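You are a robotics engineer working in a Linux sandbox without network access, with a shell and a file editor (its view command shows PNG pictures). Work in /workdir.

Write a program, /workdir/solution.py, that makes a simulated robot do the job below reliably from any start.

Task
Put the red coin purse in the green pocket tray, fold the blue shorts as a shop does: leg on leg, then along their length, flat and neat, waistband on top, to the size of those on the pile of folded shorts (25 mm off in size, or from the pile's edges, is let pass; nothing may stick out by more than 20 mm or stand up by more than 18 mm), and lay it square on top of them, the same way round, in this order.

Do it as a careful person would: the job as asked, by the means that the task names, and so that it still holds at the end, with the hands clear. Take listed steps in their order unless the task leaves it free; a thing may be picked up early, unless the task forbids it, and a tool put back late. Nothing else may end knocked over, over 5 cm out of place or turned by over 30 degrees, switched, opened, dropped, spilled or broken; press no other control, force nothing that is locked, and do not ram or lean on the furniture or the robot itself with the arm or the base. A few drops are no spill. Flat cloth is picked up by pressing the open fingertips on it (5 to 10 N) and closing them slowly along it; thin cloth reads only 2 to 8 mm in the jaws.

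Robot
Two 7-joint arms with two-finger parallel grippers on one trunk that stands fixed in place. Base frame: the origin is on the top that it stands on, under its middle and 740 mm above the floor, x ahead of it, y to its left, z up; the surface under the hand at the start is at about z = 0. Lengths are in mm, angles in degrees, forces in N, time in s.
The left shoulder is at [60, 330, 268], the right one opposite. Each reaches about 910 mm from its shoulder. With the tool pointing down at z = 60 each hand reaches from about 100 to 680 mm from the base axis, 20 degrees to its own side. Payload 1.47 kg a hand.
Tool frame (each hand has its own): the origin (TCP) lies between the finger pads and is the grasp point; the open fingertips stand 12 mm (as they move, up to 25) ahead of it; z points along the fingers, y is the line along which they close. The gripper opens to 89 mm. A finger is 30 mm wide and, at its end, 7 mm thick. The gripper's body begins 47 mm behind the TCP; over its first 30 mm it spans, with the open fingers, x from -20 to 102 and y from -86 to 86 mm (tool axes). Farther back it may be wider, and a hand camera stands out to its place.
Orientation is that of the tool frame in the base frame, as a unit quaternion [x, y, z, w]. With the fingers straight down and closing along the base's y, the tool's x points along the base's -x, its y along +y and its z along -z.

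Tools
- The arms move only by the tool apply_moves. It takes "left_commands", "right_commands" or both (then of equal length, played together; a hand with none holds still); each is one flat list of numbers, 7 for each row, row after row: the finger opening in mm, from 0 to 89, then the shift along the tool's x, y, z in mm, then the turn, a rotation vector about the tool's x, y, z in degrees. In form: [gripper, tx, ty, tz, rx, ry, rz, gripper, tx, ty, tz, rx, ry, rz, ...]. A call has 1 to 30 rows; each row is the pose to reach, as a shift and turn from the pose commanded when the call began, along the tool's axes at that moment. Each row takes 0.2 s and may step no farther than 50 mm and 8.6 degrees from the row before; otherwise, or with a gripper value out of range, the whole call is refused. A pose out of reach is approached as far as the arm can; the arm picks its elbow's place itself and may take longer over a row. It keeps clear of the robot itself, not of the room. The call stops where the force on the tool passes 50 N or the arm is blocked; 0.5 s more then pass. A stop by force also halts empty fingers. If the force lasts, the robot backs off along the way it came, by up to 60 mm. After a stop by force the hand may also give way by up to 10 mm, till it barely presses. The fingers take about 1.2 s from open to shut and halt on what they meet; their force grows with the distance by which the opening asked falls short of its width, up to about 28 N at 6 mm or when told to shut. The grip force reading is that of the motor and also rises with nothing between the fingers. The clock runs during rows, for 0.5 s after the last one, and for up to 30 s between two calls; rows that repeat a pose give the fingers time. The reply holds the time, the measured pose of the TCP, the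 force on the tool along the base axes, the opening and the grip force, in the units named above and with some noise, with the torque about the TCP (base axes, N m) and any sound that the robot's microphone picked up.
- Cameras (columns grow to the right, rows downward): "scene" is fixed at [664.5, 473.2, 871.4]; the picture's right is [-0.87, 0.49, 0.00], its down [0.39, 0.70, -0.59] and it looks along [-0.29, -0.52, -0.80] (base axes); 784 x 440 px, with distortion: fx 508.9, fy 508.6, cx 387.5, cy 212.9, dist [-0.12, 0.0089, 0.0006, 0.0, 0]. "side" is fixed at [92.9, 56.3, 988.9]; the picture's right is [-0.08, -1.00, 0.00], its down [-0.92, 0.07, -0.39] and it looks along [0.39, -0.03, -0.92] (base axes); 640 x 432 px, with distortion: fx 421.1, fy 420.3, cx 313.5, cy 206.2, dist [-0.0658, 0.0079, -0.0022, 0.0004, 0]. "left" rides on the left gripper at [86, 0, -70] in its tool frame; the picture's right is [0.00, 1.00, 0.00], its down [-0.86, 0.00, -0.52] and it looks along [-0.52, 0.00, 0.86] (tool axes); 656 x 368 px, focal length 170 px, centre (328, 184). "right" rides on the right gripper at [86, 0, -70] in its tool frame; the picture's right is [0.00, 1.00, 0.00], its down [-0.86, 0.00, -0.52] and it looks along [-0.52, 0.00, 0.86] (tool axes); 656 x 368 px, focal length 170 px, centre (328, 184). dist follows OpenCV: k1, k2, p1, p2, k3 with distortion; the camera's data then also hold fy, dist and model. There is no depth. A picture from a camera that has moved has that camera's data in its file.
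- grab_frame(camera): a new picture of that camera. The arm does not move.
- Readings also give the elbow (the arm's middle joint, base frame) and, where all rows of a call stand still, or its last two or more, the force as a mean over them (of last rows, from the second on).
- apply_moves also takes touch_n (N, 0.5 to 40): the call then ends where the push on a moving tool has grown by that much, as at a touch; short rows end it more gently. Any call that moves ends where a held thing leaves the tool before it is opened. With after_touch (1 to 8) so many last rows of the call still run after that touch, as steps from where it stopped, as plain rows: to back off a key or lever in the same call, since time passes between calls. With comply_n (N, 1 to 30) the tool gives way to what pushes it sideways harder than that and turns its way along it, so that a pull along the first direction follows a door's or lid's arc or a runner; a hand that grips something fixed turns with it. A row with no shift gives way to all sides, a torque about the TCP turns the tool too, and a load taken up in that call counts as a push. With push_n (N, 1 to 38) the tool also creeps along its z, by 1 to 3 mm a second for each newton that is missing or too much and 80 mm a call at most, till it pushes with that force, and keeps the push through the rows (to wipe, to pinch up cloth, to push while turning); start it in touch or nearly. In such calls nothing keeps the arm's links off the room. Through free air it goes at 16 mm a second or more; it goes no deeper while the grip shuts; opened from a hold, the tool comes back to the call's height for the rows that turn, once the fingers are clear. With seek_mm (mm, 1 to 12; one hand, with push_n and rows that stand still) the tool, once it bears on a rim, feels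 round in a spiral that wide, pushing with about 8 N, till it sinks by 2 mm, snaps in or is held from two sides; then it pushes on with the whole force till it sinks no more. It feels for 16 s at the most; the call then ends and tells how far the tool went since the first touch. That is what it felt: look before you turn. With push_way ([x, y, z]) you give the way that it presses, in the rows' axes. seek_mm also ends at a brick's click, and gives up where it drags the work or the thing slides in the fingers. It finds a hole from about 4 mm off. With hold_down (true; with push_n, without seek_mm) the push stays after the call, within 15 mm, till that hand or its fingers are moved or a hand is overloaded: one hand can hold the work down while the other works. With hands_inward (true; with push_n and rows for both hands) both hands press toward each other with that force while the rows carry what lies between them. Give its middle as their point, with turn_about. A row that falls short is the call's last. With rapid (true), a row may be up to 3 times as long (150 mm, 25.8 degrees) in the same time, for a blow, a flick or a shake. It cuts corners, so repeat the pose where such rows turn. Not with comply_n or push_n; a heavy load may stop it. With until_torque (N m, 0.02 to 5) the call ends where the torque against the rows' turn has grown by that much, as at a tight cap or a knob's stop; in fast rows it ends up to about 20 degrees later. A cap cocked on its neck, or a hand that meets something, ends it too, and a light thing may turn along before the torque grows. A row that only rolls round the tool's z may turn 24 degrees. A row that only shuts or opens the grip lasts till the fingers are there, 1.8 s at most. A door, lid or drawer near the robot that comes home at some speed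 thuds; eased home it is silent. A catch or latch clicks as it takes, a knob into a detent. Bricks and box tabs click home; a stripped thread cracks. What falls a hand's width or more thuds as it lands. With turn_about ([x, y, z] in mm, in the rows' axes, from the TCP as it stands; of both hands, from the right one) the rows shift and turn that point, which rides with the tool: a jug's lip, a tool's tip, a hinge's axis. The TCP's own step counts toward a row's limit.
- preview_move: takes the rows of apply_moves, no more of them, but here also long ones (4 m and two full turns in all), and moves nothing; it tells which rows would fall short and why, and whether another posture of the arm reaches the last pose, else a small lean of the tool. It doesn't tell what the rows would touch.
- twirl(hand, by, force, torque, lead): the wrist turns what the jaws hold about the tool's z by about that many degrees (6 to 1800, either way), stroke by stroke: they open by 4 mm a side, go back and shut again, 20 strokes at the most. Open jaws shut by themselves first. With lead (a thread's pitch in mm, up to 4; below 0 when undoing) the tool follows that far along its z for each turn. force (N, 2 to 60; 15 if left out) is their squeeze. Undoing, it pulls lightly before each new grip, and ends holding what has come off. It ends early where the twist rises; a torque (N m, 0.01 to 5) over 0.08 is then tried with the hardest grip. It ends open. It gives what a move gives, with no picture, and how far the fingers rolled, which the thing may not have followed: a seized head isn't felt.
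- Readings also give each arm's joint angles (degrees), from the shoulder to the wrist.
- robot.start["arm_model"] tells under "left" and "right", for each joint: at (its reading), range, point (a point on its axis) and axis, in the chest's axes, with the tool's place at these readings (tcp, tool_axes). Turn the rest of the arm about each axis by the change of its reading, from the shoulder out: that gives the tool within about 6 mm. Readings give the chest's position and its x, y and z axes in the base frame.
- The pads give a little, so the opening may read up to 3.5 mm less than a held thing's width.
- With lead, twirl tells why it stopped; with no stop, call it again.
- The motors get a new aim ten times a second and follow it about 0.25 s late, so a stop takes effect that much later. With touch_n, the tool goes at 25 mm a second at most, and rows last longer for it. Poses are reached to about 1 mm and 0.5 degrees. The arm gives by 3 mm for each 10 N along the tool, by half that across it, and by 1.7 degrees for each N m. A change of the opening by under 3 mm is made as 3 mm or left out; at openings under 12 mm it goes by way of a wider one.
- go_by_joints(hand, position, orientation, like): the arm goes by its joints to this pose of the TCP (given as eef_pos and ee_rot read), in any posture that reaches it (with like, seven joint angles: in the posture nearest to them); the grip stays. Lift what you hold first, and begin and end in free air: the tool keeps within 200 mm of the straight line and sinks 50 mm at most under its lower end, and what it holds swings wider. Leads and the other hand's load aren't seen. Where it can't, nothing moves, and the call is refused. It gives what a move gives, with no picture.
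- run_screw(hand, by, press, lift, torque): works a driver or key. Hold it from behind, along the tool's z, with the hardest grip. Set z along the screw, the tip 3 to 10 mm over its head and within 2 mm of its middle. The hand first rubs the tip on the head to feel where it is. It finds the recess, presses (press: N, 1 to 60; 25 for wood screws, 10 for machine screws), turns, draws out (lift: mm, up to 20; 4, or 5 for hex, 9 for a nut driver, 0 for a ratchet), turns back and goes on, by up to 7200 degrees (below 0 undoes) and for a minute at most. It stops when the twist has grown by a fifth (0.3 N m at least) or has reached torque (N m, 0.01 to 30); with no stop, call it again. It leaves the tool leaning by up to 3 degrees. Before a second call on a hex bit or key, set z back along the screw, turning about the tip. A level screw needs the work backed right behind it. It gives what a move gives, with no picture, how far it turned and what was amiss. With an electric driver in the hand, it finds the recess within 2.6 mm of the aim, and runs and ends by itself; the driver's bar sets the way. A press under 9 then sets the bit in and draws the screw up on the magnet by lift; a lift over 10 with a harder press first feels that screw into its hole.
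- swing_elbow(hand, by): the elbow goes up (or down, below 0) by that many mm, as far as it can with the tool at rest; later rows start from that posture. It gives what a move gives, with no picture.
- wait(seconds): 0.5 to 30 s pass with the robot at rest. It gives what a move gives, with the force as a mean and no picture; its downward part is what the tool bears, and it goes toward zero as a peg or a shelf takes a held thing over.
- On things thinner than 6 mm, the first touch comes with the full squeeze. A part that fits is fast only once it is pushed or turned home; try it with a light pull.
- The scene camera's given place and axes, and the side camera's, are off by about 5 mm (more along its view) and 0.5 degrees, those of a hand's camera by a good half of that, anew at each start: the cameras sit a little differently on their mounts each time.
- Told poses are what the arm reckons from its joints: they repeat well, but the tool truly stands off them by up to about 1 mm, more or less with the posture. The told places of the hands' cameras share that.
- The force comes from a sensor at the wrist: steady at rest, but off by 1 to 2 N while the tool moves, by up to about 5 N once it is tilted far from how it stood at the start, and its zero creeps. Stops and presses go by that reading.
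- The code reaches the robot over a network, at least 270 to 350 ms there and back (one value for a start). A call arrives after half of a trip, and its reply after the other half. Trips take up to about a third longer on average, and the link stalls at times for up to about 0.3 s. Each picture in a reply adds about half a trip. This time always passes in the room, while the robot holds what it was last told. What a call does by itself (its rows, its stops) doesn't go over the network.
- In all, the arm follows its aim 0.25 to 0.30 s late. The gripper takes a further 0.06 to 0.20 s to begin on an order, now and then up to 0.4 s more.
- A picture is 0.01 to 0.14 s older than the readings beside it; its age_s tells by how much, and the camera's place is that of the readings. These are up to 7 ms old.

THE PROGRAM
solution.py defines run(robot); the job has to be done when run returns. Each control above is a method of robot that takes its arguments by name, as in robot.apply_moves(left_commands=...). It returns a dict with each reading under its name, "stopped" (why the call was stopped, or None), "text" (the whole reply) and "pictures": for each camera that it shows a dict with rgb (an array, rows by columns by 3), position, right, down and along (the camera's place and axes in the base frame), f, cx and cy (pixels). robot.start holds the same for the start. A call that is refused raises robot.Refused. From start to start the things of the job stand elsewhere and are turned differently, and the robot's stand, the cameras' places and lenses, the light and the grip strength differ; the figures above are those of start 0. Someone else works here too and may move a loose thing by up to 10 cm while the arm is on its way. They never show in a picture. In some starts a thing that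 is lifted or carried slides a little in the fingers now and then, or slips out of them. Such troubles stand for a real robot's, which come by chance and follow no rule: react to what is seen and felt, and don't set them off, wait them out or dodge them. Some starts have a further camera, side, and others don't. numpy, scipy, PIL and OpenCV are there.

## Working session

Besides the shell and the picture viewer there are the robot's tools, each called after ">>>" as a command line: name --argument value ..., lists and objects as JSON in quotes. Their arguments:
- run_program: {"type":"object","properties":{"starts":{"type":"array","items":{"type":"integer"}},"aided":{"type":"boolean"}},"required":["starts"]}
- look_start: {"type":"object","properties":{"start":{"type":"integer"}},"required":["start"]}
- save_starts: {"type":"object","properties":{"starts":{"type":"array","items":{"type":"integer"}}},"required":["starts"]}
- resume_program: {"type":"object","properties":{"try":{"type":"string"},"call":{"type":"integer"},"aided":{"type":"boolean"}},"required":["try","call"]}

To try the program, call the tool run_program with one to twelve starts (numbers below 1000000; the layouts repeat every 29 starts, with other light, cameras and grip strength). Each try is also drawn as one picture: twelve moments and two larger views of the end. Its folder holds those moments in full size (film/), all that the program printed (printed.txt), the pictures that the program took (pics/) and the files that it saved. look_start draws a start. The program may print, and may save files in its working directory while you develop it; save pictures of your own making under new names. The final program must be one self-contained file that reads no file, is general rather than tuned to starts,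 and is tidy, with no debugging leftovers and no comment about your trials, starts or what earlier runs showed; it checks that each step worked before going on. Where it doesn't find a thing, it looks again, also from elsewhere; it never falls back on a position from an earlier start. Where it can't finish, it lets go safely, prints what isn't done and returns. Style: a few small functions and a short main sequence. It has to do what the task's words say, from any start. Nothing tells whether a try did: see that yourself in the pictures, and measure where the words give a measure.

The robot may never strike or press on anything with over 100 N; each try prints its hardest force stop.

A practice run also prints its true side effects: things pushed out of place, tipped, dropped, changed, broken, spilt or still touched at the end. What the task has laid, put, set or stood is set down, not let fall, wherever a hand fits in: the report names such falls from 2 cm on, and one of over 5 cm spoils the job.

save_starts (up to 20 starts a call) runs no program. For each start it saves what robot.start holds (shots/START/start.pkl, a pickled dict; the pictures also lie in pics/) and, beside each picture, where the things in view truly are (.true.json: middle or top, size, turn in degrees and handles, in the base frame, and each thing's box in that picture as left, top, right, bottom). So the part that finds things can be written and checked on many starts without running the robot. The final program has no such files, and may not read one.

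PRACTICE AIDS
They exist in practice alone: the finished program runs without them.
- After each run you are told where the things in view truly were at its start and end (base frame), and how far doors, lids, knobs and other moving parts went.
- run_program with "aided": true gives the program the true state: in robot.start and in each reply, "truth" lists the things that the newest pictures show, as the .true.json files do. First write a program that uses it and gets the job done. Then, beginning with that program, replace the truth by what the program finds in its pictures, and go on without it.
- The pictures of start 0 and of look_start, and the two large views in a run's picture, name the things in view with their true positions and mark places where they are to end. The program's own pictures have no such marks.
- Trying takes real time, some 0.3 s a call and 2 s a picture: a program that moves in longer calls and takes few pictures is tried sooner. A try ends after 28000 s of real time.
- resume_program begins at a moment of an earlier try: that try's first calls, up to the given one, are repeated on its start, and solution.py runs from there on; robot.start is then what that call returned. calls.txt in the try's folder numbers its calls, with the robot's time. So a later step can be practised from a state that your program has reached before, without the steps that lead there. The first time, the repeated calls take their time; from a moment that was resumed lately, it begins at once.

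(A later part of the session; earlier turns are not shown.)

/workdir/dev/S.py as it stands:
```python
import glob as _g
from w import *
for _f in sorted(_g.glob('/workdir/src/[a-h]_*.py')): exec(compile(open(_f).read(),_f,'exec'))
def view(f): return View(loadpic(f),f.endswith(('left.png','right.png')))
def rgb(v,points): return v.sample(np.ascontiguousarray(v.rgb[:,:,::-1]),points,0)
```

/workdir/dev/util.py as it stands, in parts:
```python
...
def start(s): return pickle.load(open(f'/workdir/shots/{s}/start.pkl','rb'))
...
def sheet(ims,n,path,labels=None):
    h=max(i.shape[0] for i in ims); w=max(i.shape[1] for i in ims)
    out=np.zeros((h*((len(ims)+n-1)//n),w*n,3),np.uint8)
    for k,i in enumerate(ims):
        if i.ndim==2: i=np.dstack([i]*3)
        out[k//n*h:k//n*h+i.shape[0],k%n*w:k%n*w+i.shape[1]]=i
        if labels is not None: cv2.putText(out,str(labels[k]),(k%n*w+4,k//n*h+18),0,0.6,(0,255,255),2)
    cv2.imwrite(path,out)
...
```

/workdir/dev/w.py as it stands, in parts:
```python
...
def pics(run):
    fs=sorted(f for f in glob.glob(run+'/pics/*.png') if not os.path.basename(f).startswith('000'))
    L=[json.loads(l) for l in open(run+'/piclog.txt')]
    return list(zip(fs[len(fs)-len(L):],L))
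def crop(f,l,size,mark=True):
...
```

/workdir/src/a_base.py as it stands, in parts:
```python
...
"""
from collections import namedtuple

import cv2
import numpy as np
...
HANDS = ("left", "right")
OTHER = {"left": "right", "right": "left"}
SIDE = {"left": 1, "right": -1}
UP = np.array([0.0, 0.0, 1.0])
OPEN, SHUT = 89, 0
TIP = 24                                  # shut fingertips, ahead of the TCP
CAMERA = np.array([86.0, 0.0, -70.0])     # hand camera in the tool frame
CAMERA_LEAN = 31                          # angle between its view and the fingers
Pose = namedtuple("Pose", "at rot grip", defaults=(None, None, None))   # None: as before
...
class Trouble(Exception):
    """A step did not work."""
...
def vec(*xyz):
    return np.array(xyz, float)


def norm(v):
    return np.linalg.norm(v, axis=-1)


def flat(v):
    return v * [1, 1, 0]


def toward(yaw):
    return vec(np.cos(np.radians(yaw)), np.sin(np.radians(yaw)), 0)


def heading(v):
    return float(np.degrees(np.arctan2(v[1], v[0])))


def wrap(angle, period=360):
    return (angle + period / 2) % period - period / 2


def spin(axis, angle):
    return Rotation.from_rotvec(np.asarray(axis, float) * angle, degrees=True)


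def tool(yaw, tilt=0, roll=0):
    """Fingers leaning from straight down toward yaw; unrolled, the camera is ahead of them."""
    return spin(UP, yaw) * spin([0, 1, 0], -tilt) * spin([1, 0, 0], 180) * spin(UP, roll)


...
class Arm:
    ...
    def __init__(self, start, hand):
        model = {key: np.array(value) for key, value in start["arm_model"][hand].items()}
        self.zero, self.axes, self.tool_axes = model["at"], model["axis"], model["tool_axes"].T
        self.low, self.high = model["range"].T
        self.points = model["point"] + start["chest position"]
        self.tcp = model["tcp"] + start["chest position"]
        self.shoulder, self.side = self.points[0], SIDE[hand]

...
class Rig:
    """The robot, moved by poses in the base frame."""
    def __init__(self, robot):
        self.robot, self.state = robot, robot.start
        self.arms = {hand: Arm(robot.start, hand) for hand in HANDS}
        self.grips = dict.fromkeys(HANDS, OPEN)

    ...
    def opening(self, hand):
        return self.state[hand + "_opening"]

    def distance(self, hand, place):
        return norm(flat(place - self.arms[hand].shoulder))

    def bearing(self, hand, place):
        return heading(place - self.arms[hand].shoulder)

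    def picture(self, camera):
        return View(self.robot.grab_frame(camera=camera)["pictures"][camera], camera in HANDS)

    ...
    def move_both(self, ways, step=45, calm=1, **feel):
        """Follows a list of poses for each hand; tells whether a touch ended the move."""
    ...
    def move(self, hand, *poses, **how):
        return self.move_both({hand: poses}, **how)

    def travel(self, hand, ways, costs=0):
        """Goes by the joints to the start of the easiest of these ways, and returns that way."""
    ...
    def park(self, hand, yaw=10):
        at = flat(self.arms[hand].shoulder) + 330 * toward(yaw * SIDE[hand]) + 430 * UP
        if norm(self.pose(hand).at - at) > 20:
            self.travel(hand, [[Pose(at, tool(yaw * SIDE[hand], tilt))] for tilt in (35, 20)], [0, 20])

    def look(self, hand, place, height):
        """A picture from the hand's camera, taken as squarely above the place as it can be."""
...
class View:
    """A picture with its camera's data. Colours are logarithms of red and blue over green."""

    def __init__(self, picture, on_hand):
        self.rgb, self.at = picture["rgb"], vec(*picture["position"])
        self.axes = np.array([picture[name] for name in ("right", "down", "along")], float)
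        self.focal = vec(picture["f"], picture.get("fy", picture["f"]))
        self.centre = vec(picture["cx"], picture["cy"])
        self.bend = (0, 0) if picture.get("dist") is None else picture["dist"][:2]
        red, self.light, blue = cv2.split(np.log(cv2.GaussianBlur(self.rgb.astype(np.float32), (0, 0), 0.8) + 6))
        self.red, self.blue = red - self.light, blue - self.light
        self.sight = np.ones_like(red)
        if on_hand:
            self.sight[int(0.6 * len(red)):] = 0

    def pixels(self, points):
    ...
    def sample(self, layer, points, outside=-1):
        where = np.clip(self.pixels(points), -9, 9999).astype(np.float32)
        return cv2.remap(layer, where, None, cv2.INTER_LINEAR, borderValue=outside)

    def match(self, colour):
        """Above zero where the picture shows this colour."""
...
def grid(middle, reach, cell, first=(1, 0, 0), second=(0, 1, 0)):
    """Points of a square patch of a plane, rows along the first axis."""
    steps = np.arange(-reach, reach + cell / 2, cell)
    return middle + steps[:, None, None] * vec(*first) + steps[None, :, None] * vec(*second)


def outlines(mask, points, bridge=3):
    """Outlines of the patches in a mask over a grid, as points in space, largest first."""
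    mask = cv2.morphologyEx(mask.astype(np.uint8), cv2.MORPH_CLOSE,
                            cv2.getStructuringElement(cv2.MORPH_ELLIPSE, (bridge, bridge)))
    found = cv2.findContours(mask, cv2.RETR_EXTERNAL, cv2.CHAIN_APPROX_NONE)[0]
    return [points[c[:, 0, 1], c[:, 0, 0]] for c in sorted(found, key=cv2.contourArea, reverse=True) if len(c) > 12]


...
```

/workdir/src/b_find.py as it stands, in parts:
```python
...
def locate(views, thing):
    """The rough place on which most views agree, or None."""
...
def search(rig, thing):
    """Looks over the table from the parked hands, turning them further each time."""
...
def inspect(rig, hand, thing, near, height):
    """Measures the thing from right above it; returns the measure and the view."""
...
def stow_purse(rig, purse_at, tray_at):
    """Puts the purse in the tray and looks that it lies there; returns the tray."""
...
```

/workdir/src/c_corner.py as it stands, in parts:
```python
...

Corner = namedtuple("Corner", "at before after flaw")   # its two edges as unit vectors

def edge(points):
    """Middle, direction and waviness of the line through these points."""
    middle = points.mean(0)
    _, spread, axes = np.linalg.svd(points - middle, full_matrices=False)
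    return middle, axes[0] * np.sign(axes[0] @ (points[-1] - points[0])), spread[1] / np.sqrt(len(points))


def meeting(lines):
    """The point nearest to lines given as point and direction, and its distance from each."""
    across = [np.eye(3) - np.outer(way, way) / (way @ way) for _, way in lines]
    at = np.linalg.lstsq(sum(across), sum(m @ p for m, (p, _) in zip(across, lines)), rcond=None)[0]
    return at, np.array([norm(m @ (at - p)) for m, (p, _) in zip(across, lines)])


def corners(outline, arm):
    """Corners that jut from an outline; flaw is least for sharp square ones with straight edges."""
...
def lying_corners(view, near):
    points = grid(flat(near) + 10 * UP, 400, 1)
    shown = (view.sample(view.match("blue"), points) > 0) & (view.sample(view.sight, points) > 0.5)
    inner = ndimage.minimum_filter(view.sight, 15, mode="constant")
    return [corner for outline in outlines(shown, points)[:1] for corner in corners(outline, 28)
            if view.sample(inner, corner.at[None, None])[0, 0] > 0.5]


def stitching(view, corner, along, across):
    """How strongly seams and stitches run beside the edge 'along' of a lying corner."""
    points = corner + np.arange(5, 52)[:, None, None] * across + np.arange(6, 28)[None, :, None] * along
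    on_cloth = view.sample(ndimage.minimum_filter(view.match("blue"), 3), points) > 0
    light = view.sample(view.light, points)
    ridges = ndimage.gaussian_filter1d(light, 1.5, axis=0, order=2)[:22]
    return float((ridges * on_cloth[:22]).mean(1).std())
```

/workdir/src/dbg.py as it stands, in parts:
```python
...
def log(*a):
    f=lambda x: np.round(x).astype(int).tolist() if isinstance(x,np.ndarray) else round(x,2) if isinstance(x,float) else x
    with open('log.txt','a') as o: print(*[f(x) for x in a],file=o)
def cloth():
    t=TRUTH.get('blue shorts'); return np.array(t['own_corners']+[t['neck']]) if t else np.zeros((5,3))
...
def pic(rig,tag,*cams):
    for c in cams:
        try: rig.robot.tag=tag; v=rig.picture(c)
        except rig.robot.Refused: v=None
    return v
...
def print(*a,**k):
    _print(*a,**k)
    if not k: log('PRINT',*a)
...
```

View /workdir/dev/a.png

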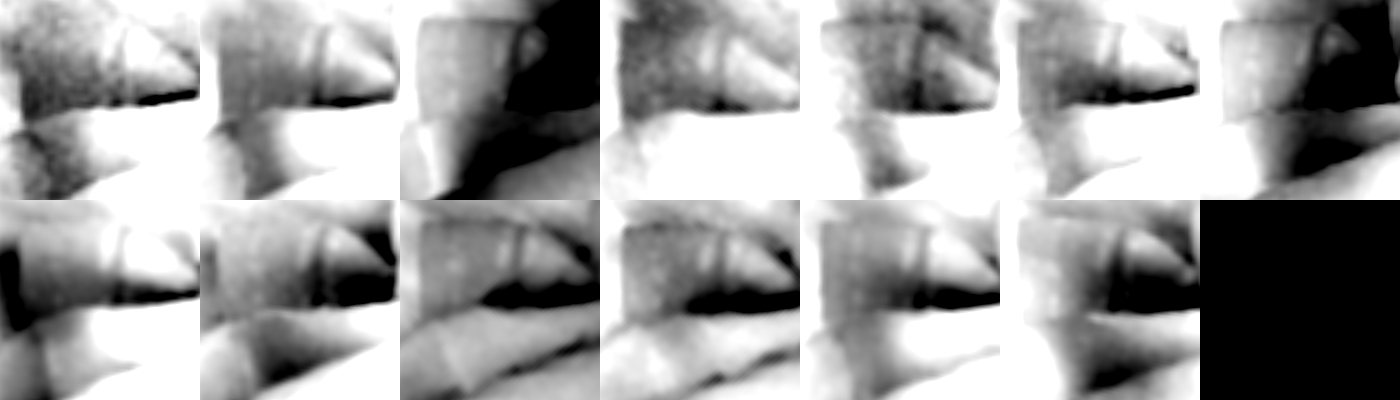

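```bash
cd /workdir/src; cat > ed.py <<'E'
def sub(f,a,b):
    p='/workdir/src/'+f; s=open(p).read(); assert s.count(a)==1,(f,s.count(a),a); open(p,'w').write(s.replace(a,b))
def put(f,name,text):
    """replace the top-level def/class of that name"""
    import re
    p='/workdir/src/'+f; s=open(p).read(); m=re.search(r'^(def|class) '+name+r'\b.*?(?=^\S|\Z)',s,re.S|re.M); assert m,name
    open(p,'w').write(s[:m.start()]+(text.strip('\n')+'\n\n\n' if text else '')+s[m.end():])
E
cat > mk <<'E'
#!/bin/bash
# mk [experiment] : builds solution.py with the development logger
cd /workdir/src; cat [a-h]_*.py $1 dbg.py > ../solution.py; python3 -m py_compile ../solution.py && rm -rf ../__pycache__ ../dev/a.png
E
chmod +x mk; python3 - <<'E'
from ed import *
sub('a_base.py','''        return View(self.robot.grab_frame(camera=camera)["pictures"][camera], camera in HANDS)''','''        picture = self.robot.grab_frame(camera=camera)["pictures"][camera]
        return View(picture, self.opening(camera) if camera in HANDS else None)''')
sub('a_base.py','def __init__(self, picture, on_hand):','def __init__(self, picture, opening=None):')
sub('a_base.py','''        if on_hand:
            self.sight[int(0.6 * len(red)):] = 0
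''','''        if opening is not None:
            self.hide_gripper(opening / 2)

    def hide_gripper(self, gap):
        tip, rot = TIP + 2 - 12 * (2 * gap / OPEN) ** 2, spin([0, 1, 0], CAMERA_LEAN)
        finger = [(x, y, z) for x in (-17, 17) for y, z in ((gap - 1, tip), (gap + 9, tip), (gap + 18, -22),
                                                            (gap + 42, -45), (gap - 12, -45), (gap - 1, -22))]
        for side in (-1, 1):
            up, right, along = rot.apply(np.multiply(finger, [1, side, 1]) - CAMERA).T
            shadow = self.centre + self.focal * np.column_stack([right, -up]) / along[:, None]
            cv2.fillConvexPoly(self.sight, cv2.convexHull(shadow.astype(np.int32)), 0)
        self.sight[int(0.86 * len(self.sight)):] = 0
''')
put('c_corner.py','stitching','''
def band_seam(view, corner, along, across):
    """How clearly the waistband's seam shows as a dark line beside the edge 'along' of a lying corner."""
    points = corner + np.arange(BAND - 10, BAND + 11)[:, None, None] * across + np.arange(6, 20)[:, None] * along
    light = view.sample(view.light, points).mean(1)
    return (np.minimum(light[:-8], light[8:]) - light[4:-4] - 0.2 * abs(light[0] - light[-1])).max()


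def pinch_pose(place, rot):
    """The pose in which the lowest part of the fingertips meets this place."""
    return Pose(place - rot.apply([-15 * np.clip(5 * rot.apply([1, 0, 0])[2], -1, 1), 0, TIP]), rot)


def pinch(rig, hand, pose, opening):
    """Presses the open fingertips on lying cloth and closes them along it."""
    rig.move(hand, Pose(pose.at + 50 * UP, pose.rot, opening), Pose(pose.at + 14 * UP), Pose())
    rig.move(hand, Pose(pose.at - 15 * UP), step=5, touch_n=4)
    rig.move(hand, Pose(), Pose(grip=opening / 2), Pose(grip=SHUT), push_n=7)


def pick_corner(rig, hand, corner, seam, band):
    """Pinches up a waist corner, if it still lies there, and lifts the shorts by it."""
    ways, costs = [], []
    for turn in (0, 25, -25, 180, 155, -155):
        for tilt in (45, 30, 0, -25):
            place = flat(corner.at) + (15 + abs(turn) / 30) * seam + 5 * band
            pose = pinch_pose(place, tool(heading(seam) + turn, tilt))
            ways.append([Pose(pose.at + 120 * UP, pose.rot), pose])
            costs.append(abs(wrap(turn, 180)) / 3 + abs(42 - tilt * np.cos(np.radians(turn))) / 2)
    above, pose = rig.travel(hand, ways, costs)
    if not any(norm(c.at - corner.at) < 15 for c in lying_corners(rig.picture(hand), corner.at)):
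        return False
    pinch(rig, hand, pose, 36)
    rig.move(hand, above)
    return True


def lift_shorts(rig, heap_at):
    """Takes the shorts from their heap by a waist corner; returns the hand that holds them."""
    hand = min(HANDS, key=lambda h: rig.distance(h, heap_at) + 100 * SIDE[h])
    rig.park(OTHER[hand])
    for _ in range(3):
        heap, view = inspect(rig, hand, HEAP, heap_at, 380)
        heap_at, rough = heap.at, lying_corners(view, heap.at)[0]
        view = rig.look(hand, rough.at, 270)
        corner = min(lying_corners(view, rough.at), key=lambda c: c.flaw + norm(c.at - rough.at) / 20)
        band, seam = max((corner.before, corner.after), (corner.after, corner.before),
                         key=lambda edges: band_seam(view, corner.at, *edges))
        if norm(corner.at - rough.at) < 25 and pick_corner(rig, hand, corner, seam, band):
            return hand
    raise Trouble("no corner of the shorts could be taken")


def hanging_tips(view, top, drop):
    """Sight lines to corners that jut from hanging cloth, about so far below its top."""
    points = grid(top - drop * UP, 260, 1, UP, toward(heading(top - view.at) + 90))
    shown = (view.sample(view.match("blue"), points) > 0) & (view.sample(view.sight, points) > 0.5)
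    inner, lines = ndimage.minimum_filter(view.sight, 9, mode="constant"), []
    for outline in outlines(shown, points)[:1]:
        for corner in corners(outline, 30):
            rise = (top - corner.at) / norm(top - corner.at)
            if (abs(top[2] - corner.at[2] - drop) < 70 and max(corner.before @ rise, corner.after @ rise) > 0.85
                    and view.sample(inner, corner.at[None, None])[0, 0] > 0.5):
                lines.append((view.at, corner.at - view.at))
    return lines


def side_view(hand, place, yaw, away=270):
    rot = tool(yaw, 100)
    return Pose(place - away * toward(yaw) + 40 * UP - rot.apply(CAMERA), rot, OPEN)


def find_tip(rig, hand, drop):
    """Where the free end of the hanging waistband is, seen from three sides; or None."""
    top, sights = rig.pose(OTHER[hand]).at, []
    poses = [side_view(hand, top - drop * UP, -yaw * SIDE[hand]) for yaw in (105, 80, 55)]
    for pose in rig.travel(hand, [poses]):
        rig.move(hand, pose)
        sights.append(hanging_tips(rig.picture(hand), top, drop))
    best, tip = 0, None
    for lines in product(*(sight + [None] for sight in sights)):
        lines = [line for line in lines if line]
        if len(lines) > 1:
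            at, misses = meeting(lines)
            score = 3 * len(lines) - misses.max() - abs(norm(top - at) - drop) / 20
            if score > best and norm(flat(top - at)) < 150:
                best, tip = score, at
    return tip


def present_tip(rig, hand, drop):
    """Turns the hanging shorts till the waistband's free end points at this hand; returns it and the yaw."""
    holder, wanted = OTHER[hand], -25 * SIDE[hand]
    for guess in (40, -80, 120, 0):
        tip, top = find_tip(rig, hand, drop), rig.pose(holder)
        turn = guess * SIDE[hand] if tip is None else wrap(wanted - heading(top.at - tip))
        if tip is not None and abs(turn) < 40:
            return tip, heading(top.at - tip)
        rig.move(holder, Pose(rot=spin(UP, np.clip(turn, -80, 80)) * top.rot), calm=6)
    raise Trouble("the waistband's free end was not seen")


def enclose(rig, hand, place, yaw, tilt=90):
    """Slides the open fingers round a hanging edge."""
    rig.move(hand, Pose(place - 90 * toward(yaw), tool(yaw, tilt), OPEN), Pose(place), step=30)
''')
sub('c_corner.py','Corner = named','BAND = 40      # height of a waistband\nCorner = named')
sub('a_base.py','import namedtuple\n','import namedtuple\nfrom itertools import product\n')
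E
cat > x1.py <<'E'
def run(robot):
    rig=Rig(robot)
    views=[View(p,rig.opening(n) if n in HANDS else None) for n,p in robot.start['pictures'].items()]
    at={t:locate(views,t) for t in (PURSE,TRAY,HEAP,PILE)}
    at={t:search(rig,t) if p is None else p for t,p in at.items()}
    stow_purse(rig,at[PURSE],at[TRAY])
    h=min(HANDS,key=lambda h:rig.distance(h,at[PILE])); rig.park(OTHER[h])
    try:
        b,v=inspect(rig,h,PILE,at[PILE],380); log('pile',b.at,b.size,b.yaw)
    except Trouble as t: log('pile',t)
    h=lift_shorts(rig,at[HEAP]); o=OTHER[h]; m=SIDE[h]
    p=rig.pose(h).at; out=max(0,330-rig.distance(h,p))*toward(rig.bearing(h,p))
    rig.move(h,Pose(flat(p)+out+520*UP))
    H=vec(490,70*m,745)
    rig.move(h,Pose(H,tool(-5*m,75)),calm=6)
    tip,a=present_tip(rig,o,370); log('tip',tip,a,cloth()[2])
    enclose(rig,o,tip+toward(a)*14+UP*18,a); pic(rig,'in',o)
    rig.move(o,Pose(grip=SHUT)); pic(rig,'shut',o)
    rig.move_both({o:[Pose(vec(450,-150*m,590),tool(90*m,20))],h:[Pose(vec(450,150*m,590),tool(-70*m,45))]},calm=6)
    pic(rig,'two','scene')
    H=vec(490,-70*m,745)
    rig.move_both({o:[Pose(vec(470,-150*m,690),tool(25*m,50,-100*m)),Pose(H,tool(15*m,80,-170*m))],h:[Pose(vec(450,90*m,500),tool(-50*m,60)),Pose(vec(430,-40*m,430),tool(-30*m,80))]},calm=6)
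    pic(rig,'swap','scene')
    rig.move(h,Pose(grip=OPEN),Pose(vec(340,30*m,430)))
    tip=find_tip(rig,h,360); log('tip',tip,cloth()[3])
E
./mk x1.py; cd ../dev; sed -i 's/^def view.*/def view(f,o=89): return View(loadpic(f),o if f.endswith(("left.png","right.png")) else None)/' S.py; cat > t1.py <<'E'
from S import *
for run in sorted(glob.glob('/workdir/runs/009_*')):
    if not os.path.exists(run+'/piclog.txt'): continue
    P=pics(run); o=[run[-2:]]
    for f,l in P[:2]:
        v=view(f); w=np.array(l['truth']['own_corners'][3]); c=min(lying_corners(v,w),key=lambda c:norm(c.at-w))
        o+=[int(norm(c.at-w)),'%.1f %.3f %.3f |'%(c.flaw,band_seam(v,c.at,c.before,c.after),band_seam(v,c.at,c.after,c.before))]
    for f,l in P[2:]:
        w=np.array(l['truth']['own_corners'][2]); o.append([int(norm(np.cross(w-p,d))/norm(d)) for p,d in hanging_tips(view(f),np.array(l[OTHER[l['cam']]+'_eef_pos']),370)])
    print(*o)
ims=[]
for f,o in((pics('/workdir/runs/006_start4')[0][0],89),(pics('/workdir/runs/006_start4')[2][0],3),(pics('/workdir/runs/011_start4')[2][0],50)):
    v=view(f,o); i=v.rgb[:,:,::-1].copy(); i[v.sight<.5,1]+=60; ims.append(i[150:,100:556])
sheet(ims,3,'a.png')
E
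python3 t1.py
```

```text
t1 16 2.6 0.039 -0.060 |
10 12 2.6 0.091 0.005 | 12 4.5 -0.023 -0.050 | [] [7, 109, 96] [24]
12 15 3.6 0.089 -0.110 | 16 3.4 0.121 0.047 | [11, 81] [7] [54]
14 13 3.4 0.055 -0.051 | 13 2.9 0.002 0.049 | [] [5] [7, 137]
16 19 3.7 0.045 -0.042 | 19 4.2 0.109 -0.031 | [] [35] [18]
23 13 2.8 0.110 -0.028 | 11 3.1 0.090 -0.033 | [5, 163] [] []
t3 16 2.8 0.053 -0.004 | 17 2.5 0.134 0.051 | [109, 93] [149, 8] [29]
t4 14 2.5 0.054 -0.011 | 14 3.9 0.054 -0.020 | [] [74, 4] [22]
t5 15 4.0 0.061 -0.057 | 14 4.0 0.046 -0.012 | [] [8] [23, 14]
t6 13 3.0 0.098 -0.096 |
```

View /workdir/dev/a.png

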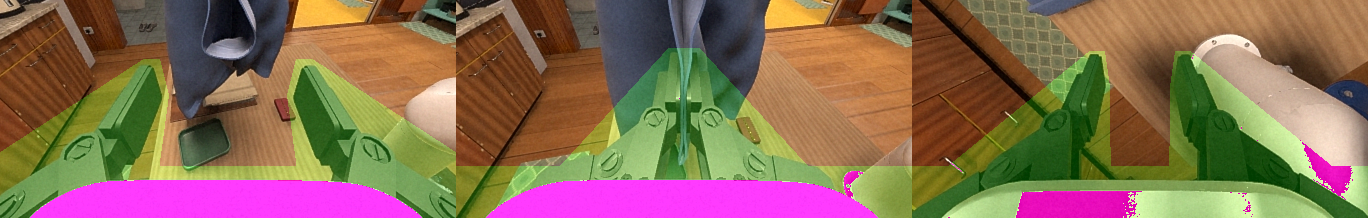

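```bash
cd /workdir/src; python3 - <<'E'
from ed import *
sub('a_base.py','(gap + 42, -45), (gap - 12, -45), (gap - 1, -22))]','(gap + 26, -45), (gap - 3, -45))]')
sub('a_base.py','TIP + 2 - 12','TIP - 11')
sub('a_base.py','0.86 * len','0.88 * len')
E
./mk x1.py
```

```text
(no output)
```

>>> run_program --starts '[0,1,2,3,6,9,12,16,17,18,20,27]' --aided true

```text
start 0: the program ran to its end; ended at 252 s after 143 calls; force stops 0; side effects: din shorts is still touched; picture: runs/027_start0/film.png
truly, at the start (base frame, mm): red coin purse middle [443.0, -11.0, 10.0], turned 171.0 degrees; din dish top [364.0, 203.0, 4.0], turned 165.0 degrees; blue shorts middle [676.0, -215.0, 34.0], its own corners (two of the hem, then the upper outer ends) [[723.0, -214.0, 1.0], [683.0, -90.0, 1.0], [582.0, -116.0, 5.0], [592.0, -266.0, 2.0]], the middle of its top edge [638.0, -146.0, 1.0], 18% lying open; green pocket tray middle [364.0, 203.0, 11.0], turned 165.0 degrees; folded beige shorts middle [619.0, 225.0, 30.0], turned 91.0 degrees; folded grey shorts middle [638.0, 239.0, 14.0], turned 88.0 degrees; linen board middle [621.0, 229.0, 3.0], turned 90.0 degrees
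truly, at the end (base frame, mm): red coin purse middle [353.0, 183.0, 14.0], turned -105.0 degrees; din dish top [355.0, 204.0, 4.0], turned 165.0 degrees; blue shorts middle [514.0, -69.0, 407.0], its own corners (two of the hem, then the upper outer ends) [[473.0, -112.0, 266.0], [588.0, -124.0, 87.0], [402.0, -7.0, 421.0], [480.0, -54.0, 710.0]], the middle of its top edge [406.0, -53.0, 525.0], 13% lying open; green pocket tray middle [355.0, 204.0, 11.0], turned 165.0 degrees
Trying the purse again: the purse could not be taken
Trying the purse again: the purse could not be taken
Trying the purse again: the purse could not be taken

start 1: the program ran to its end; ended at 84 s after 41 calls; force stops 0; side effects: din shorts is still touched; picture: runs/027_start1/film.png
truly, at the start (base frame, mm): red coin purse middle [208.0, -128.0, 10.0], turned 142.0 degrees; din dish top [370.0, 121.0, 4.0], turned 149.0 degrees; blue shorts middle [295.0, -381.0, 34.0], its own corners (two of the hem, then the upper outer ends) [[320.0, -421.0, 1.0], [405.0, -323.0, 1.0], [331.0, -250.0, 6.0], [208.0, -336.0, 2.0]], the middle of its top edge [334.0, -313.0, 1.0], 18% lying open; folded beige shorts middle [517.0, -83.0, 30.0], turned 44.0 degrees; folded grey shorts middle [539.0, -88.0, 14.0], turned 41.0 degrees; linen board middle [522.0, -82.0, 3.0], turned 43.0 degrees; green pocket tray middle [370.0, 121.0, 11.0], turned 149.0 degrees
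truly, at the end (base frame, mm): red coin purse middle [359.0, 101.0, 14.0], turned 60.0 degrees; din dish top [370.0, 121.0, 4.0], turned 149.0 degrees; blue shorts middle [522.0, -70.0, 414.0], its own corners (two of the hem, then the upper outer ends) [[596.0, -134.0, 294.0], [468.0, -16.0, 79.0], [427.0, -61.0, 379.0], [500.0, -77.0, 716.0]], the middle of its top edge [457.0, -87.0, 532.0], 11% lying open; folded beige shorts middle [517.0, -83.0, 30.0], turned 44.0 degrees; green pocket tray middle [370.0, 121.0, 11.0], turned 149.0 degrees; folded grey shorts middle [539.0, -88.0, 14.0], turned 41.0 degrees; linen board middle [522.0, -82.0, 3.0], turned 43.0 degrees

start 2: the program ran to its end; ended at 132 s after 82 calls; force stops 0; side effects: none; picture: runs/027_start2/film.png
truly, at the start (base frame, mm): red coin purse middle [323.0, -221.0, 10.0], turned 144.0 degrees; din dish top [438.0, 50.0, 4.0], turned 126.0 degrees; blue shorts middle [325.0, -497.0, 34.0], its own corners (two of the hem, then the upper outer ends) [[351.0, -536.0, 1.0], [434.0, -436.0, 1.0], [357.0, -365.0, 5.0], [237.0, -455.0, 2.0]], the middle of its top edge [362.0, -428.0, 1.0], 18% lying open; green pocket tray middle [438.0, 50.0, 11.0], turned 126.0 degrees; folded beige shorts middle [599.0, -144.0, 30.0], turned 50.0 degrees; folded grey shorts middle [620.0, -147.0, 14.0], turned 48.0 degrees; linen board middle [604.0, -142.0, 3.0], turned 49.0 degrees
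truly, at the end (base frame, mm): red coin purse middle [456.0, 65.0, 14.0], turned -144.0 degrees; din dish top [438.0, 50.0, 4.0], turned 126.0 degrees; blue shorts middle [442.0, 1.0, 37.0], its own corners (two of the hem, then the upper outer ends) [[521.0, 11.0, 6.0], [423.0, -125.0, 7.0], [585.0, 10.0, 9.0], [358.0, 93.0, 26.0]], the middle of its top edge [517.0, 92.0, 73.0], 28% lying open; green pocket tray middle [438.0, 50.0, 11.0], turned 126.0 degrees; folded beige shorts middle [599.0, -144.0, 30.0], turned 50.0 degrees; folded grey shorts middle [620.0, -147.0, 14.0], turned 48.0 degrees; linen board middle [604.0, -142.0, 3.0], turned 49.0 degrees

start 3: the program ran to its end; ended at 103 s after 53 calls; force stops 0; side effects: din shorts is still touched; picture: runs/027_start3/film.png
truly, at the start (base frame, mm): red coin purse middle [383.0, -444.0, 10.0], turned 132.0 degrees; din dish top [454.0, -200.0, 4.0], turned 131.0 degrees; blue shorts middle [416.0, -709.0, 34.0], its own corners (two of the hem, then the upper outer ends) [[444.0, -746.0, 1.0], [520.0, -640.0, 1.0], [440.0, -575.0, 5.0], [325.0, -671.0, 2.0]], the middle of its top edge [448.0, -638.0, 1.0], 18% lying open; green pocket tray middle [454.0, -200.0, 11.0], turned 131.0 degrees; folded beige shorts middle [655.0, -358.0, 30.0], turned 43.0 degrees; folded grey shorts middle [677.0, -365.0, 14.0], turned 41.0 degrees; linen board middle [660.0, -357.0, 3.0], turned 42.0 degrees
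truly, at the end (base frame, mm): red coin purse middle [468.0, -189.0, 14.0], turned -138.0 degrees; din dish top [454.0, -200.0, 4.0], turned 131.0 degrees; blue shorts middle [524.0, -69.0, 417.0], its own corners (two of the hem, then the upper outer ends) [[526.0, -150.0, 296.0], [465.0, 0.0, 87.0], [435.0, -61.0, 386.0], [500.0, -79.0, 718.0]], the middle of its top edge [458.0, -94.0, 535.0], 12% lying open; green pocket tray middle [454.0, -200.0, 11.0], turned 131.0 degrees
Trying the purse again: stopped in row 8 (right hand): the held thing left the tool; the commanded pose is now the measured one

start 6: the program ran to its end; ended at 94 s after 48 calls; force stops 0; side effects: din shorts is still touched; picture: runs/027_start6/film.png
truly, at the start (base frame, mm): red coin purse middle [308.0, -361.0, 10.0], turned 161.0 degrees; din dish top [374.0, -154.0, 4.0], turned 164.0 degrees; blue shorts middle [297.0, -616.0, 34.0], its own corners (two of the hem, then the upper outer ends) [[309.0, -661.0, 1.0], [420.0, -594.0, 1.0], [371.0, -502.0, 5.0], [228.0, -547.0, 2.0]], the middle of its top edge [355.0, -563.0, 1.0], 18% lying open; folded beige shorts middle [582.0, -308.0, 30.0], turned 47.0 degrees; folded grey shorts middle [605.0, -311.0, 14.0], turned 44.0 degrees; green pocket tray middle [374.0, -154.0, 11.0], turned 164.0 degrees; linen board middle [586.0, -307.0, 3.0], turned 46.0 degrees
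truly, at the end (base frame, mm): red coin purse middle [370.0, -176.0, 14.0], turned 75.0 degrees; din dish top [374.0, -154.0, 4.0], turned 164.0 degrees; blue shorts middle [521.0, -94.0, 420.0], its own corners (two of the hem, then the upper outer ends) [[474.0, -157.0, 302.0], [494.0, -6.0, 90.0], [446.0, -45.0, 381.0], [491.0, -81.0, 717.0]], the middle of its top edge [457.0, -79.0, 532.0], 12% lying open; green pocket tray middle [374.0, -154.0, 11.0], turned 164.0 degrees

start 9: the program ran to its end; ended at 76 s after 41 calls; force stops 0; side effects: din shorts is still touched; picture: runs/027_start9/film.png
truly, at the start (base frame, mm): red coin purse middle [280.0, -371.0, 10.0], turned 152.0 degrees; din dish top [370.0, -146.0, 4.0], turned 143.0 degrees; blue shorts middle [264.0, -629.0, 34.0], its own corners (two of the hem, then the upper outer ends) [[294.0, -665.0, 1.0], [364.0, -555.0, 1.0], [279.0, -494.0, 5.0], [171.0, -597.0, 2.0]], the middle of its top edge [292.0, -556.0, 1.0], 18% lying open; green pocket tray middle [370.0, -146.0, 11.0], turned 143.0 degrees
truly, at the end (base frame, mm): red coin purse middle [373.0, -135.0, 14.0], turned -127.0 degrees; din dish top [370.0, -146.0, 4.0], turned 143.0 degrees; blue shorts middle [523.0, -69.0, 414.0], its own corners (two of the hem, then the upper outer ends) [[500.0, -146.0, 294.0], [470.0, -2.0, 84.0], [431.0, -56.0, 381.0], [495.0, -79.0, 718.0]], the middle of its top edge [459.0, -89.0, 526.0], 12% lying open; green pocket tray middle [370.0, -146.0, 11.0], turned 143.0 degrees

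start 12: the program ran to its end; ended at 121 s after 77 calls; force stops 0; side effects: din shorts is still touched; picture: runs/027_start12/film.png
truly, at the start (base frame, mm): red coin purse middle [381.0, -217.0, 10.0], turned 143.0 degrees; din dish top [463.0, -66.0, 4.0], turned 125.0 degrees; blue shorts middle [375.0, -540.0, 34.0], its own corners (two of the hem, then the upper outer ends) [[389.0, -584.0, 1.0], [496.0, -511.0, 1.0], [442.0, -422.0, 5.0], [302.0, -475.0, 2.0]], the middle of its top edge [429.0, -484.0, 1.0], 18% lying open; green pocket tray middle [463.0, -66.0, 11.0], turned 125.0 degrees; folded beige shorts middle [666.0, -202.0, 30.0], turned 48.0 degrees; folded grey shorts middle [688.0, -206.0, 14.0], turned 46.0 degrees; linen board middle [670.0, -201.0, 3.0], turned 47.0 degrees
truly, at the end (base frame, mm): red coin purse middle [481.0, -50.0, 14.0], turned -145.0 degrees; din dish top [463.0, -66.0, 4.0], turned 125.0 degrees; blue shorts middle [514.0, -66.0, 405.0], its own corners (two of the hem, then the upper outer ends) [[533.0, -147.0, 281.0], [444.0, -11.0, 76.0], [421.0, -73.0, 378.0], [494.0, -79.0, 714.0]], the middle of its top edge [452.0, -103.0, 523.0], 12% lying open; green pocket tray middle [463.0, -66.0, 11.0], turned 125.0 degrees

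start 16: the program ran to its end; ended at 118 s after 63 calls; force stops 0; side effects: din shorts is still touched; picture: runs/027_start16/film.png
truly, at the start (base frame, mm): red coin purse middle [479.0, 297.0, 10.0], turned -145.0 degrees; din dish top [238.0, 429.0, 4.0], turned -135.0 degrees; blue shorts middle [772.0, 303.0, 34.0], its own corners (two of the hem, then the upper outer ends) [[809.0, 332.0, 1.0], [702.0, 406.0, 1.0], [638.0, 324.0, 5.0], [737.0, 212.0, 2.0]], the middle of its top edge [701.0, 334.0, 1.0], 18% lying open; folded beige shorts middle [422.0, 592.0, 30.0], turned 139.0 degrees; folded grey shorts middle [425.0, 613.0, 14.0], turned 136.0 degrees; linen board middle [420.0, 596.0, 3.0], turned 137.0 degrees; green pocket tray middle [238.0, 429.0, 11.0], turned -135.0 degrees
truly, at the end (base frame, mm): red coin purse middle [241.0, 432.0, 14.0], turned 135.0 degrees; din dish top [238.0, 429.0, 4.0], turned -135.0 degrees; blue shorts middle [500.0, 41.0, 413.0], its own corners (two of the hem, then the upper outer ends) [[436.0, -7.0, 289.0], [521.0, 134.0, 84.0], [470.0, 117.0, 380.0], [486.0, 63.0, 712.0]], the middle of its top edge [449.0, 87.0, 530.0], 12% lying open
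Trying the purse again: stopped in row 6 (left hand): the held thing left the tool; the commanded pose is now the measured one

start 17: the program ran to its end; ended at 88 s after 43 calls; force stops 0; side effects: din shorts on the floor; picture: runs/027_start17/film.png
truly, at the start (base frame, mm): red coin purse middle [237.0, -163.0, 10.0], turned 149.0 degrees; din dish top [370.0, 65.0, 4.0], turned 125.0 degrees; blue shorts middle [262.0, -485.0, 34.0], its own corners (two of the hem, then the upper outer ends) [[292.0, -520.0, 1.0], [362.0, -411.0, 1.0], [278.0, -350.0, 5.0], [169.0, -453.0, 2.0]], the middle of its top edge [291.0, -412.0, 1.0], 18% lying open; folded beige shorts middle [519.0, -139.0, 30.0], turned 48.0 degrees; green pocket tray middle [370.0, 65.0, 11.0], turned 125.0 degrees; folded grey shorts middle [541.0, -143.0, 14.0], turned 45.0 degrees; linen board middle [524.0, -138.0, 3.0], turned 46.0 degrees
truly, at the end (base frame, mm): red coin purse middle [350.0, 49.0, 14.0], turned -146.0 degrees; din dish top [367.0, 63.0, 4.0], turned 124.0 degrees; blue shorts middle [562.0, -3.0, 35.0], its own corners (two of the hem, then the upper outer ends) [[630.0, -39.0, 38.0], [450.0, -68.0, 39.0], [425.0, -80.0, 59.0], [557.0, 73.0, -94.0]], the middle of its top edge [510.0, 41.0, 55.0], 21% lying open; green pocket tray middle [367.0, 63.0, 11.0], turned 124.0 degrees; folded beige shorts middle [519.0, -140.0, 30.0], turned 48.0 degrees; folded grey shorts middle [541.0, -143.0, 14.0], turned 45.0 degrees; linen board middle [524.0, -138.0, 3.0], turned 46.0 degrees

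start 18: the program ran to its end; ended at 111 s after 65 calls; force stops 0; side effects: din shorts is still touched; picture: runs/027_start18/film.png
truly, at the start (base frame, mm): red coin purse middle [480.0, -40.0, 10.0], turned -150.0 degrees; din dish top [373.0, 196.0, 4.0], turned -162.0 degrees; blue shorts middle [671.0, -210.0, 34.0], its own corners (two of the hem, then the upper outer ends) [[715.0, -224.0, 1.0], [719.0, -94.0, 1.0], [615.0, -85.0, 5.0], [575.0, -230.0, 2.0]], the middle of its top edge [658.0, -132.0, 1.0], 18% lying open; green pocket tray middle [373.0, 196.0, 11.0], turned -162.0 degrees; folded beige shorts middle [625.0, 218.0, 30.0], turned 92.0 degrees; folded grey shorts middle [643.0, 232.0, 14.0], turned 90.0 degrees; linen board middle [627.0, 222.0, 3.0], turned 91.0 degrees
truly, at the end (base frame, mm): red coin purse middle [377.0, 193.0, 14.0], turned -72.0 degrees; din dish top [373.0, 196.0, 4.0], turned -162.0 degrees; blue shorts middle [513.0, -90.0, 414.0], its own corners (two of the hem, then the upper outer ends) [[525.0, -170.0, 292.0], [445.0, -30.0, 85.0], [427.0, -85.0, 383.0], [491.0, -84.0, 712.0]], the middle of its top edge [446.0, -113.0, 533.0], 12% lying open; green pocket tray middle [373.0, 196.0, 11.0], turned -162.0 degrees; folded beige shorts middle [625.0, 218.0, 30.0], turned 92.0 degrees; folded grey shorts middle [643.0, 232.0, 14.0], turned 90.0 degrees; linen board middle [627.0, 222.0, 3.0], turned 91.0 degrees

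start 20: the program ran to its end; ended at 91 s after 48 calls; force stops 0; side effects: din shorts is still touched; picture: runs/027_start20/film.png
truly, at the start (base frame, mm): red coin purse middle [322.0, -308.0, 10.0], turned 124.0 degrees; din dish top [377.0, -142.0, 4.0], turned 143.0 degrees; blue shorts middle [304.0, -615.0, 34.0], its own corners (two of the hem, then the upper outer ends) [[320.0, -659.0, 1.0], [424.0, -581.0, 1.0], [367.0, -494.0, 5.0], [229.0, -552.0, 2.0]], the middle of its top edge [357.0, -557.0, 1.0], 18% lying open; green pocket tray middle [377.0, -142.0, 11.0], turned 143.0 degrees; folded beige shorts middle [596.0, -276.0, 30.0], turned 43.0 degrees; folded grey shorts middle [617.0, -283.0, 14.0], turned 41.0 degrees; linen board middle [600.0, -275.0, 3.0], turned 42.0 degrees
truly, at the end (base frame, mm): red coin purse middle [375.0, -144.0, 14.0], turned 53.0 degrees; din dish top [377.0, -142.0, 4.0], turned 143.0 degrees; blue shorts middle [514.0, -47.0, 414.0], its own corners (two of the hem, then the upper outer ends) [[553.0, -121.0, 295.0], [429.0, -13.0, 85.0], [428.0, -86.0, 383.0], [493.0, -60.0, 711.0]], the middle of its top edge [467.0, -97.0, 532.0], 12% lying open; green pocket tray middle [377.0, -142.0, 11.0], turned 143.0 degrees

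start 27: the program ran to its end; ended at 132 s after 66 calls; force stops 0; side effects: din shorts is still touched; picture: runs/027_start27/film.png
truly, at the start (base frame, mm): red coin purse middle [279.0, -361.0, 10.0], turned 72.0 degrees; din dish top [468.0, -261.0, 4.0], turned 103.0 degrees; blue shorts middle [97.0, -579.0, 34.0], its own corners (two of the hem, then the upper outer ends) [[80.0, -623.0, 1.0], [210.0, -631.0, 1.0], [223.0, -528.0, 5.0], [80.0, -483.0, 2.0]], the middle of its top edge [174.0, -569.0, 1.0], 18% lying open; green pocket tray middle [468.0, -261.0, 11.0], turned 103.0 degrees; folded beige shorts middle [502.0, -516.0, 30.0], turned -1.0 degrees
truly, at the end (base frame, mm): red coin purse middle [474.0, -256.0, 14.0], turned 12.0 degrees; din dish top [468.0, -261.0, 4.0], turned 103.0 degrees; blue shorts middle [517.0, 61.0, 360.0], its own corners (two of the hem, then the upper outer ends) [[520.0, 93.0, 765.0], [595.0, 45.0, 71.0], [488.0, 73.0, 105.0], [449.0, 19.0, 323.0]], the middle of its top edge [469.0, 153.0, 229.0], 11% lying open; green pocket tray middle [468.0, -261.0, 11.0], turned 103.0 degrees
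```

```bash
cd /workdir/runs; for d in 027_*; do echo "== $d"; grep -E "^(tip|pile|PRINT|Trouble|[A-Za-z]*Error)|REFUSED|  !" $d/log.txt | cut -c1-170 | tail -7; done
```

```text
== 027_start0
PRINT Trying the purse again: the purse could not be taken
PRINT Trying the purse again: the purse could not be taken
PRINT Trying the purse again: the purse could not be taken
pile [620, 221, 38] [302, 279] 90.0
tip [364, -60, 400] -4.33 [409, 6, 421]
      ! ["left hand out of reach, approached as far as the arm can: row 5 (row 5: the arm would meet the robot's body; short by 9.0 mm and 2.0 degrees)"]
== 027_start1
pile [513, -87, 38] [304, 278] 41.92
tip [414, -89, 380] 13.38 [426, -73, 379]
      ! ["left hand out of reach, approached as far as the arm can: row 5 (row 5: the arm would meet the robot's body; short by 17.0 mm and 6.0 degrees)"]
== 027_start12
pile the pile could not be measured
tip [408, -90, 388] 14.22 [417, -80, 380]
      ! ["left hand out of reach, approached as far as the arm can: row 5 (row 5: the arm would meet the robot's body; short by 16.0 mm and 5.0 degrees)"]
== 027_start16
PRINT Trying the purse again: stopped in row 6 (left hand): the held thing left the tool; the commanded pose is now the measured one
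pile [430, 584, 38] [305, 281] 136.39
tip [410, 61, 390] 5.64 [455, 104, 379]
      ! ["right hand out of reach, approached as far as the arm can: row 6 (row 6: the arm would meet the robot's body; short by 23.0 mm and 7.0 degrees)"]
== 027_start17
pile [513, -139, 38] [306, 281] 45.0
== 027_start18
pile [624, 216, 38] [301, 280] 91.94
      ! ['right hand out of reach, approached as far as the arm can: row 3 (row 3: the arm is stretched; short by 1.0 mm and 4.0 degrees)']
      ! ['right hand out of reach, approached as far as the arm can: row 3 (row 3: the arm is stretched; short by 3.0 mm and 6.0 degrees)']
== 027_start2
pile the pile could not be measured
#51 pick_corner REFUSED it found no way there; nothing moved right [235, -459, 148] [-36, -54, 48, 173, -8, 60, 106]
tip [409, -23, 394] -29.79 [447, -128, 380]
tip None [358, 93, 26]
== 027_start20
pile [587, -277, 38] [305, 279] 41.66
tip [410, -37, 389] -22.03 [431, -87, 382]
      ! ["left hand out of reach, approached as far as the arm can: row 9 (row 9: the arm would meet the robot's body; short by 22.0 mm and 0.0 degrees)"]
== 027_start27
pile [498, -510, 38] [307, 282] 177.38
#27 pick_corner REFUSED it found no way there; nothing moved right [71, -488, 148] [-48, -50, 19, 175, -23, 81, 132]
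tip [442, -28, 359] -41.75 [557, -18, 412]
tip None [459, 4, 325]
== 027_start3
      ! ['heard: thud']
PRINT Trying the purse again: stopped in row 8 (right hand): the held thing left the tool; the commanded pose is now the measured one
pile [649, -361, 38] [306, 282] 41.63
tip [409, -53, 395] -12.19 [433, -87, 386]
      ! ["left hand out of reach, approached as far as the arm can: row 6 (row 6: the arm would meet the robot's body; short by 23.0 mm and 7.0 degrees)"]
== 027_start6
pile [576, -306, 38] [310, 281] 45.0
      ! ['right hand out of reach, approached as far as the arm can: row 11 (row 11: the arm is stretched; short by 2.0 mm and 5.0 degrees)']
tip [430, -50, 379] -18.29 [439, -52, 382]
      ! ["left hand out of reach, approached as far as the arm can: row 6 (row 6: the arm would meet the robot's body; short by 23.0 mm and 1.0 degrees)"]
== 027_start9
pile [541, -329, 38] [323, 304] 41.19
#25 pick_corner REFUSED it found no way there; nothing moved right [173, -618, 148] [-105, -58, 50, 172, 62, 42, 146]
tip [424, -75, 375] 3.87 [431, -57, 381]
      ! ["left hand out of reach, approached as far as the arm can: row 5 (row 5: the arm would meet the robot's body; short by 11.0 mm and 4.0 degrees)"]
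```

```bash
cd /workdir/runs; for s in 17 27; do echo "== $s"; grep -A7 -m1 " pinch " 027_start$s/log.txt | cut -c1-200; done;  tail -2 027_start17/log.txt; sed -n 1,12p 027_start0/log.txt | cut -c1-110; cd ../dev; cat > t3.py <<'E'
from S import *
ims=[];lab=[]
for s in (1,3,16,18,2,0):
    P=[p for p in pics(f'/workdir/runs/027_start{s}') if p[1]['tag']=='find_tip'][-3:]
    for f,l in P: ims.append(crop(f,l,(400,210))); lab.append(s)
sheet(ims,9,'a.png',lab)
E
python3 t3.py
```

```text
== 17
#28 [59s t=57] pinch R(167 -466 42) o=36.0 F(0 0 0) q(-62 -15 3 167 10 52 9) 
#29 [70s t=59] pinch R(167 -467 33) o=36.0 F(-0 0 3) q(-62 -13 3 167 10 50 8) stopped in row 4 (right hand): the force on the tool changed by as much as was asked; the commanded 
#30 [82s t=61] pinch R(167 -467 32) o=7.3 F(2 0 6) q(-62 -13 2 168 10 49 8) 
#31 [92s t=63] pick_corner R(166 -465 146) o=6.9 F(0 0 -1) q(-62 -34 1 160 7 78 13) 
#32 [106s t=66] run R(265 -592 520) o=6.9 F(-0 0 -2) q(-59 7 -0 57 11 140 24) 
#33 [129s t=71] run R(490 -70 744) o=3.3 F(-0 -0 -2) q(-52 -45 46 86 36 47 1) 
#34 [148s t=75] find_tip* L(538 110 341) o=88.8 F(0 0 0) q(-1 26 -4 104 86 113 -130) 
#35 [152s t=76] find_tip L(538 111 342) o=88.8 F(0 0 1) q(-1 26 -4 104 86 113 -129) 
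== 27
#30 [61s t=58] pinch R(68 -488 42) o=36.3 F(-0 1 0) q(-108 -22 6 173 20 52 18) 
#31 [70s t=60] pinch R(68 -488 31) o=36.3 F(-0 1 3) q(-108 -19 6 174 21 48 17) stopped in row 4 (right hand): the force on the tool changed by as much as was asked; the commanded 
#32 [82s t=63] pinch R(68 -489 31) o=7.1 F(1 -1 7) q(-107 -19 6 174 21 48 17) 
#33 [90s t=64] pick_corner R(70 -486 146) o=6.8 F(-0 -0 -1) q(-110 -43 4 166 15 80 24) 
#34 [105s t=67] run R(79 -660 521) o=6.8 F(-0 0 -2) q(-103 -0 3 67 19 132 47) 
#35 [133s t=73] run R(489 -69 744) o=3.1 F(-2 -0 -3) q(-94 -70 24 83 92 83 -15) 
#36 [150s t=77] find_tip* L(538 111 342) o=88.7 F(-0 -0 0) q(-1 26 -4 104 86 113 -129) 
#37 [154s t=78] find_tip L(536 112 341) o=88.7 F(-1 -0 -0) q(-1 26 -4 105 86 113 -129) 
<run_path>.Trouble: stopped in row 1 (right hand): the held thing left the tool; the commanded pose is now the measured one

#1 [4s t=4] park* R(385 -388 430) o=88.8 F(-0 0 0) q(-27 -55 9 139 15 62 -13) 
#2 [6s t=8] look* L(321 222 200) o=88.8 F(0 0 -0) q(35 -62 -15 173 -20 47 14) 
#3   pic0 left look [[723,-214,1],[683,-90,1],[582,-116,5],[592,-266,2],[638,-146,1]] 115.0
#4 [10s t=11] look* L(408 26 179) o=88.8 F(-0 0 0) q(50 -10 -10 146 -4 22 3) 
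#5   pic1 left look [[723,-214,1],[683,-90,1],[582,-116,5],[592,-266,2],[638,-146,1]] 115.0
#6 [14s t=16] pick_purse* L(447 -11 130) o=88.8 F(-0 0 0) q(45 15 -4 115 2 50 -149) 
#7   pic2 left pick_purse [[723,-214,1],[683,-90,1],[582,-116,5],[592,-266,2],[638,-146,1]] 115.0
#8 [16s t=18] pick_purse L(446 -10 52) o=80.1 F(0 -0 0) q(47 23 -6 118 4 39 -150) 
#9 [18s t=20] pick_purse L(447 -12 26) o=80.1 F(0 -0 0) q(47 27 -5 118 3 36 -150) 
#10 [19s t=22] pick_purse L(447 -12 26) o=47.9 F(-0 -0 0) q(47 27 -5 118 3 36 -150) 
#11 [24s t=26] stow_purse L(367 203 180) o=47.9 F(0 0 -0) q(36 -24 -13 148 -6 56 -77) 
#12   pic3 left stow_purse [[723,-214,1],[683,-90,1],[582,-116,5],[592,-266,2],[638,-146,1]] 115.0
```

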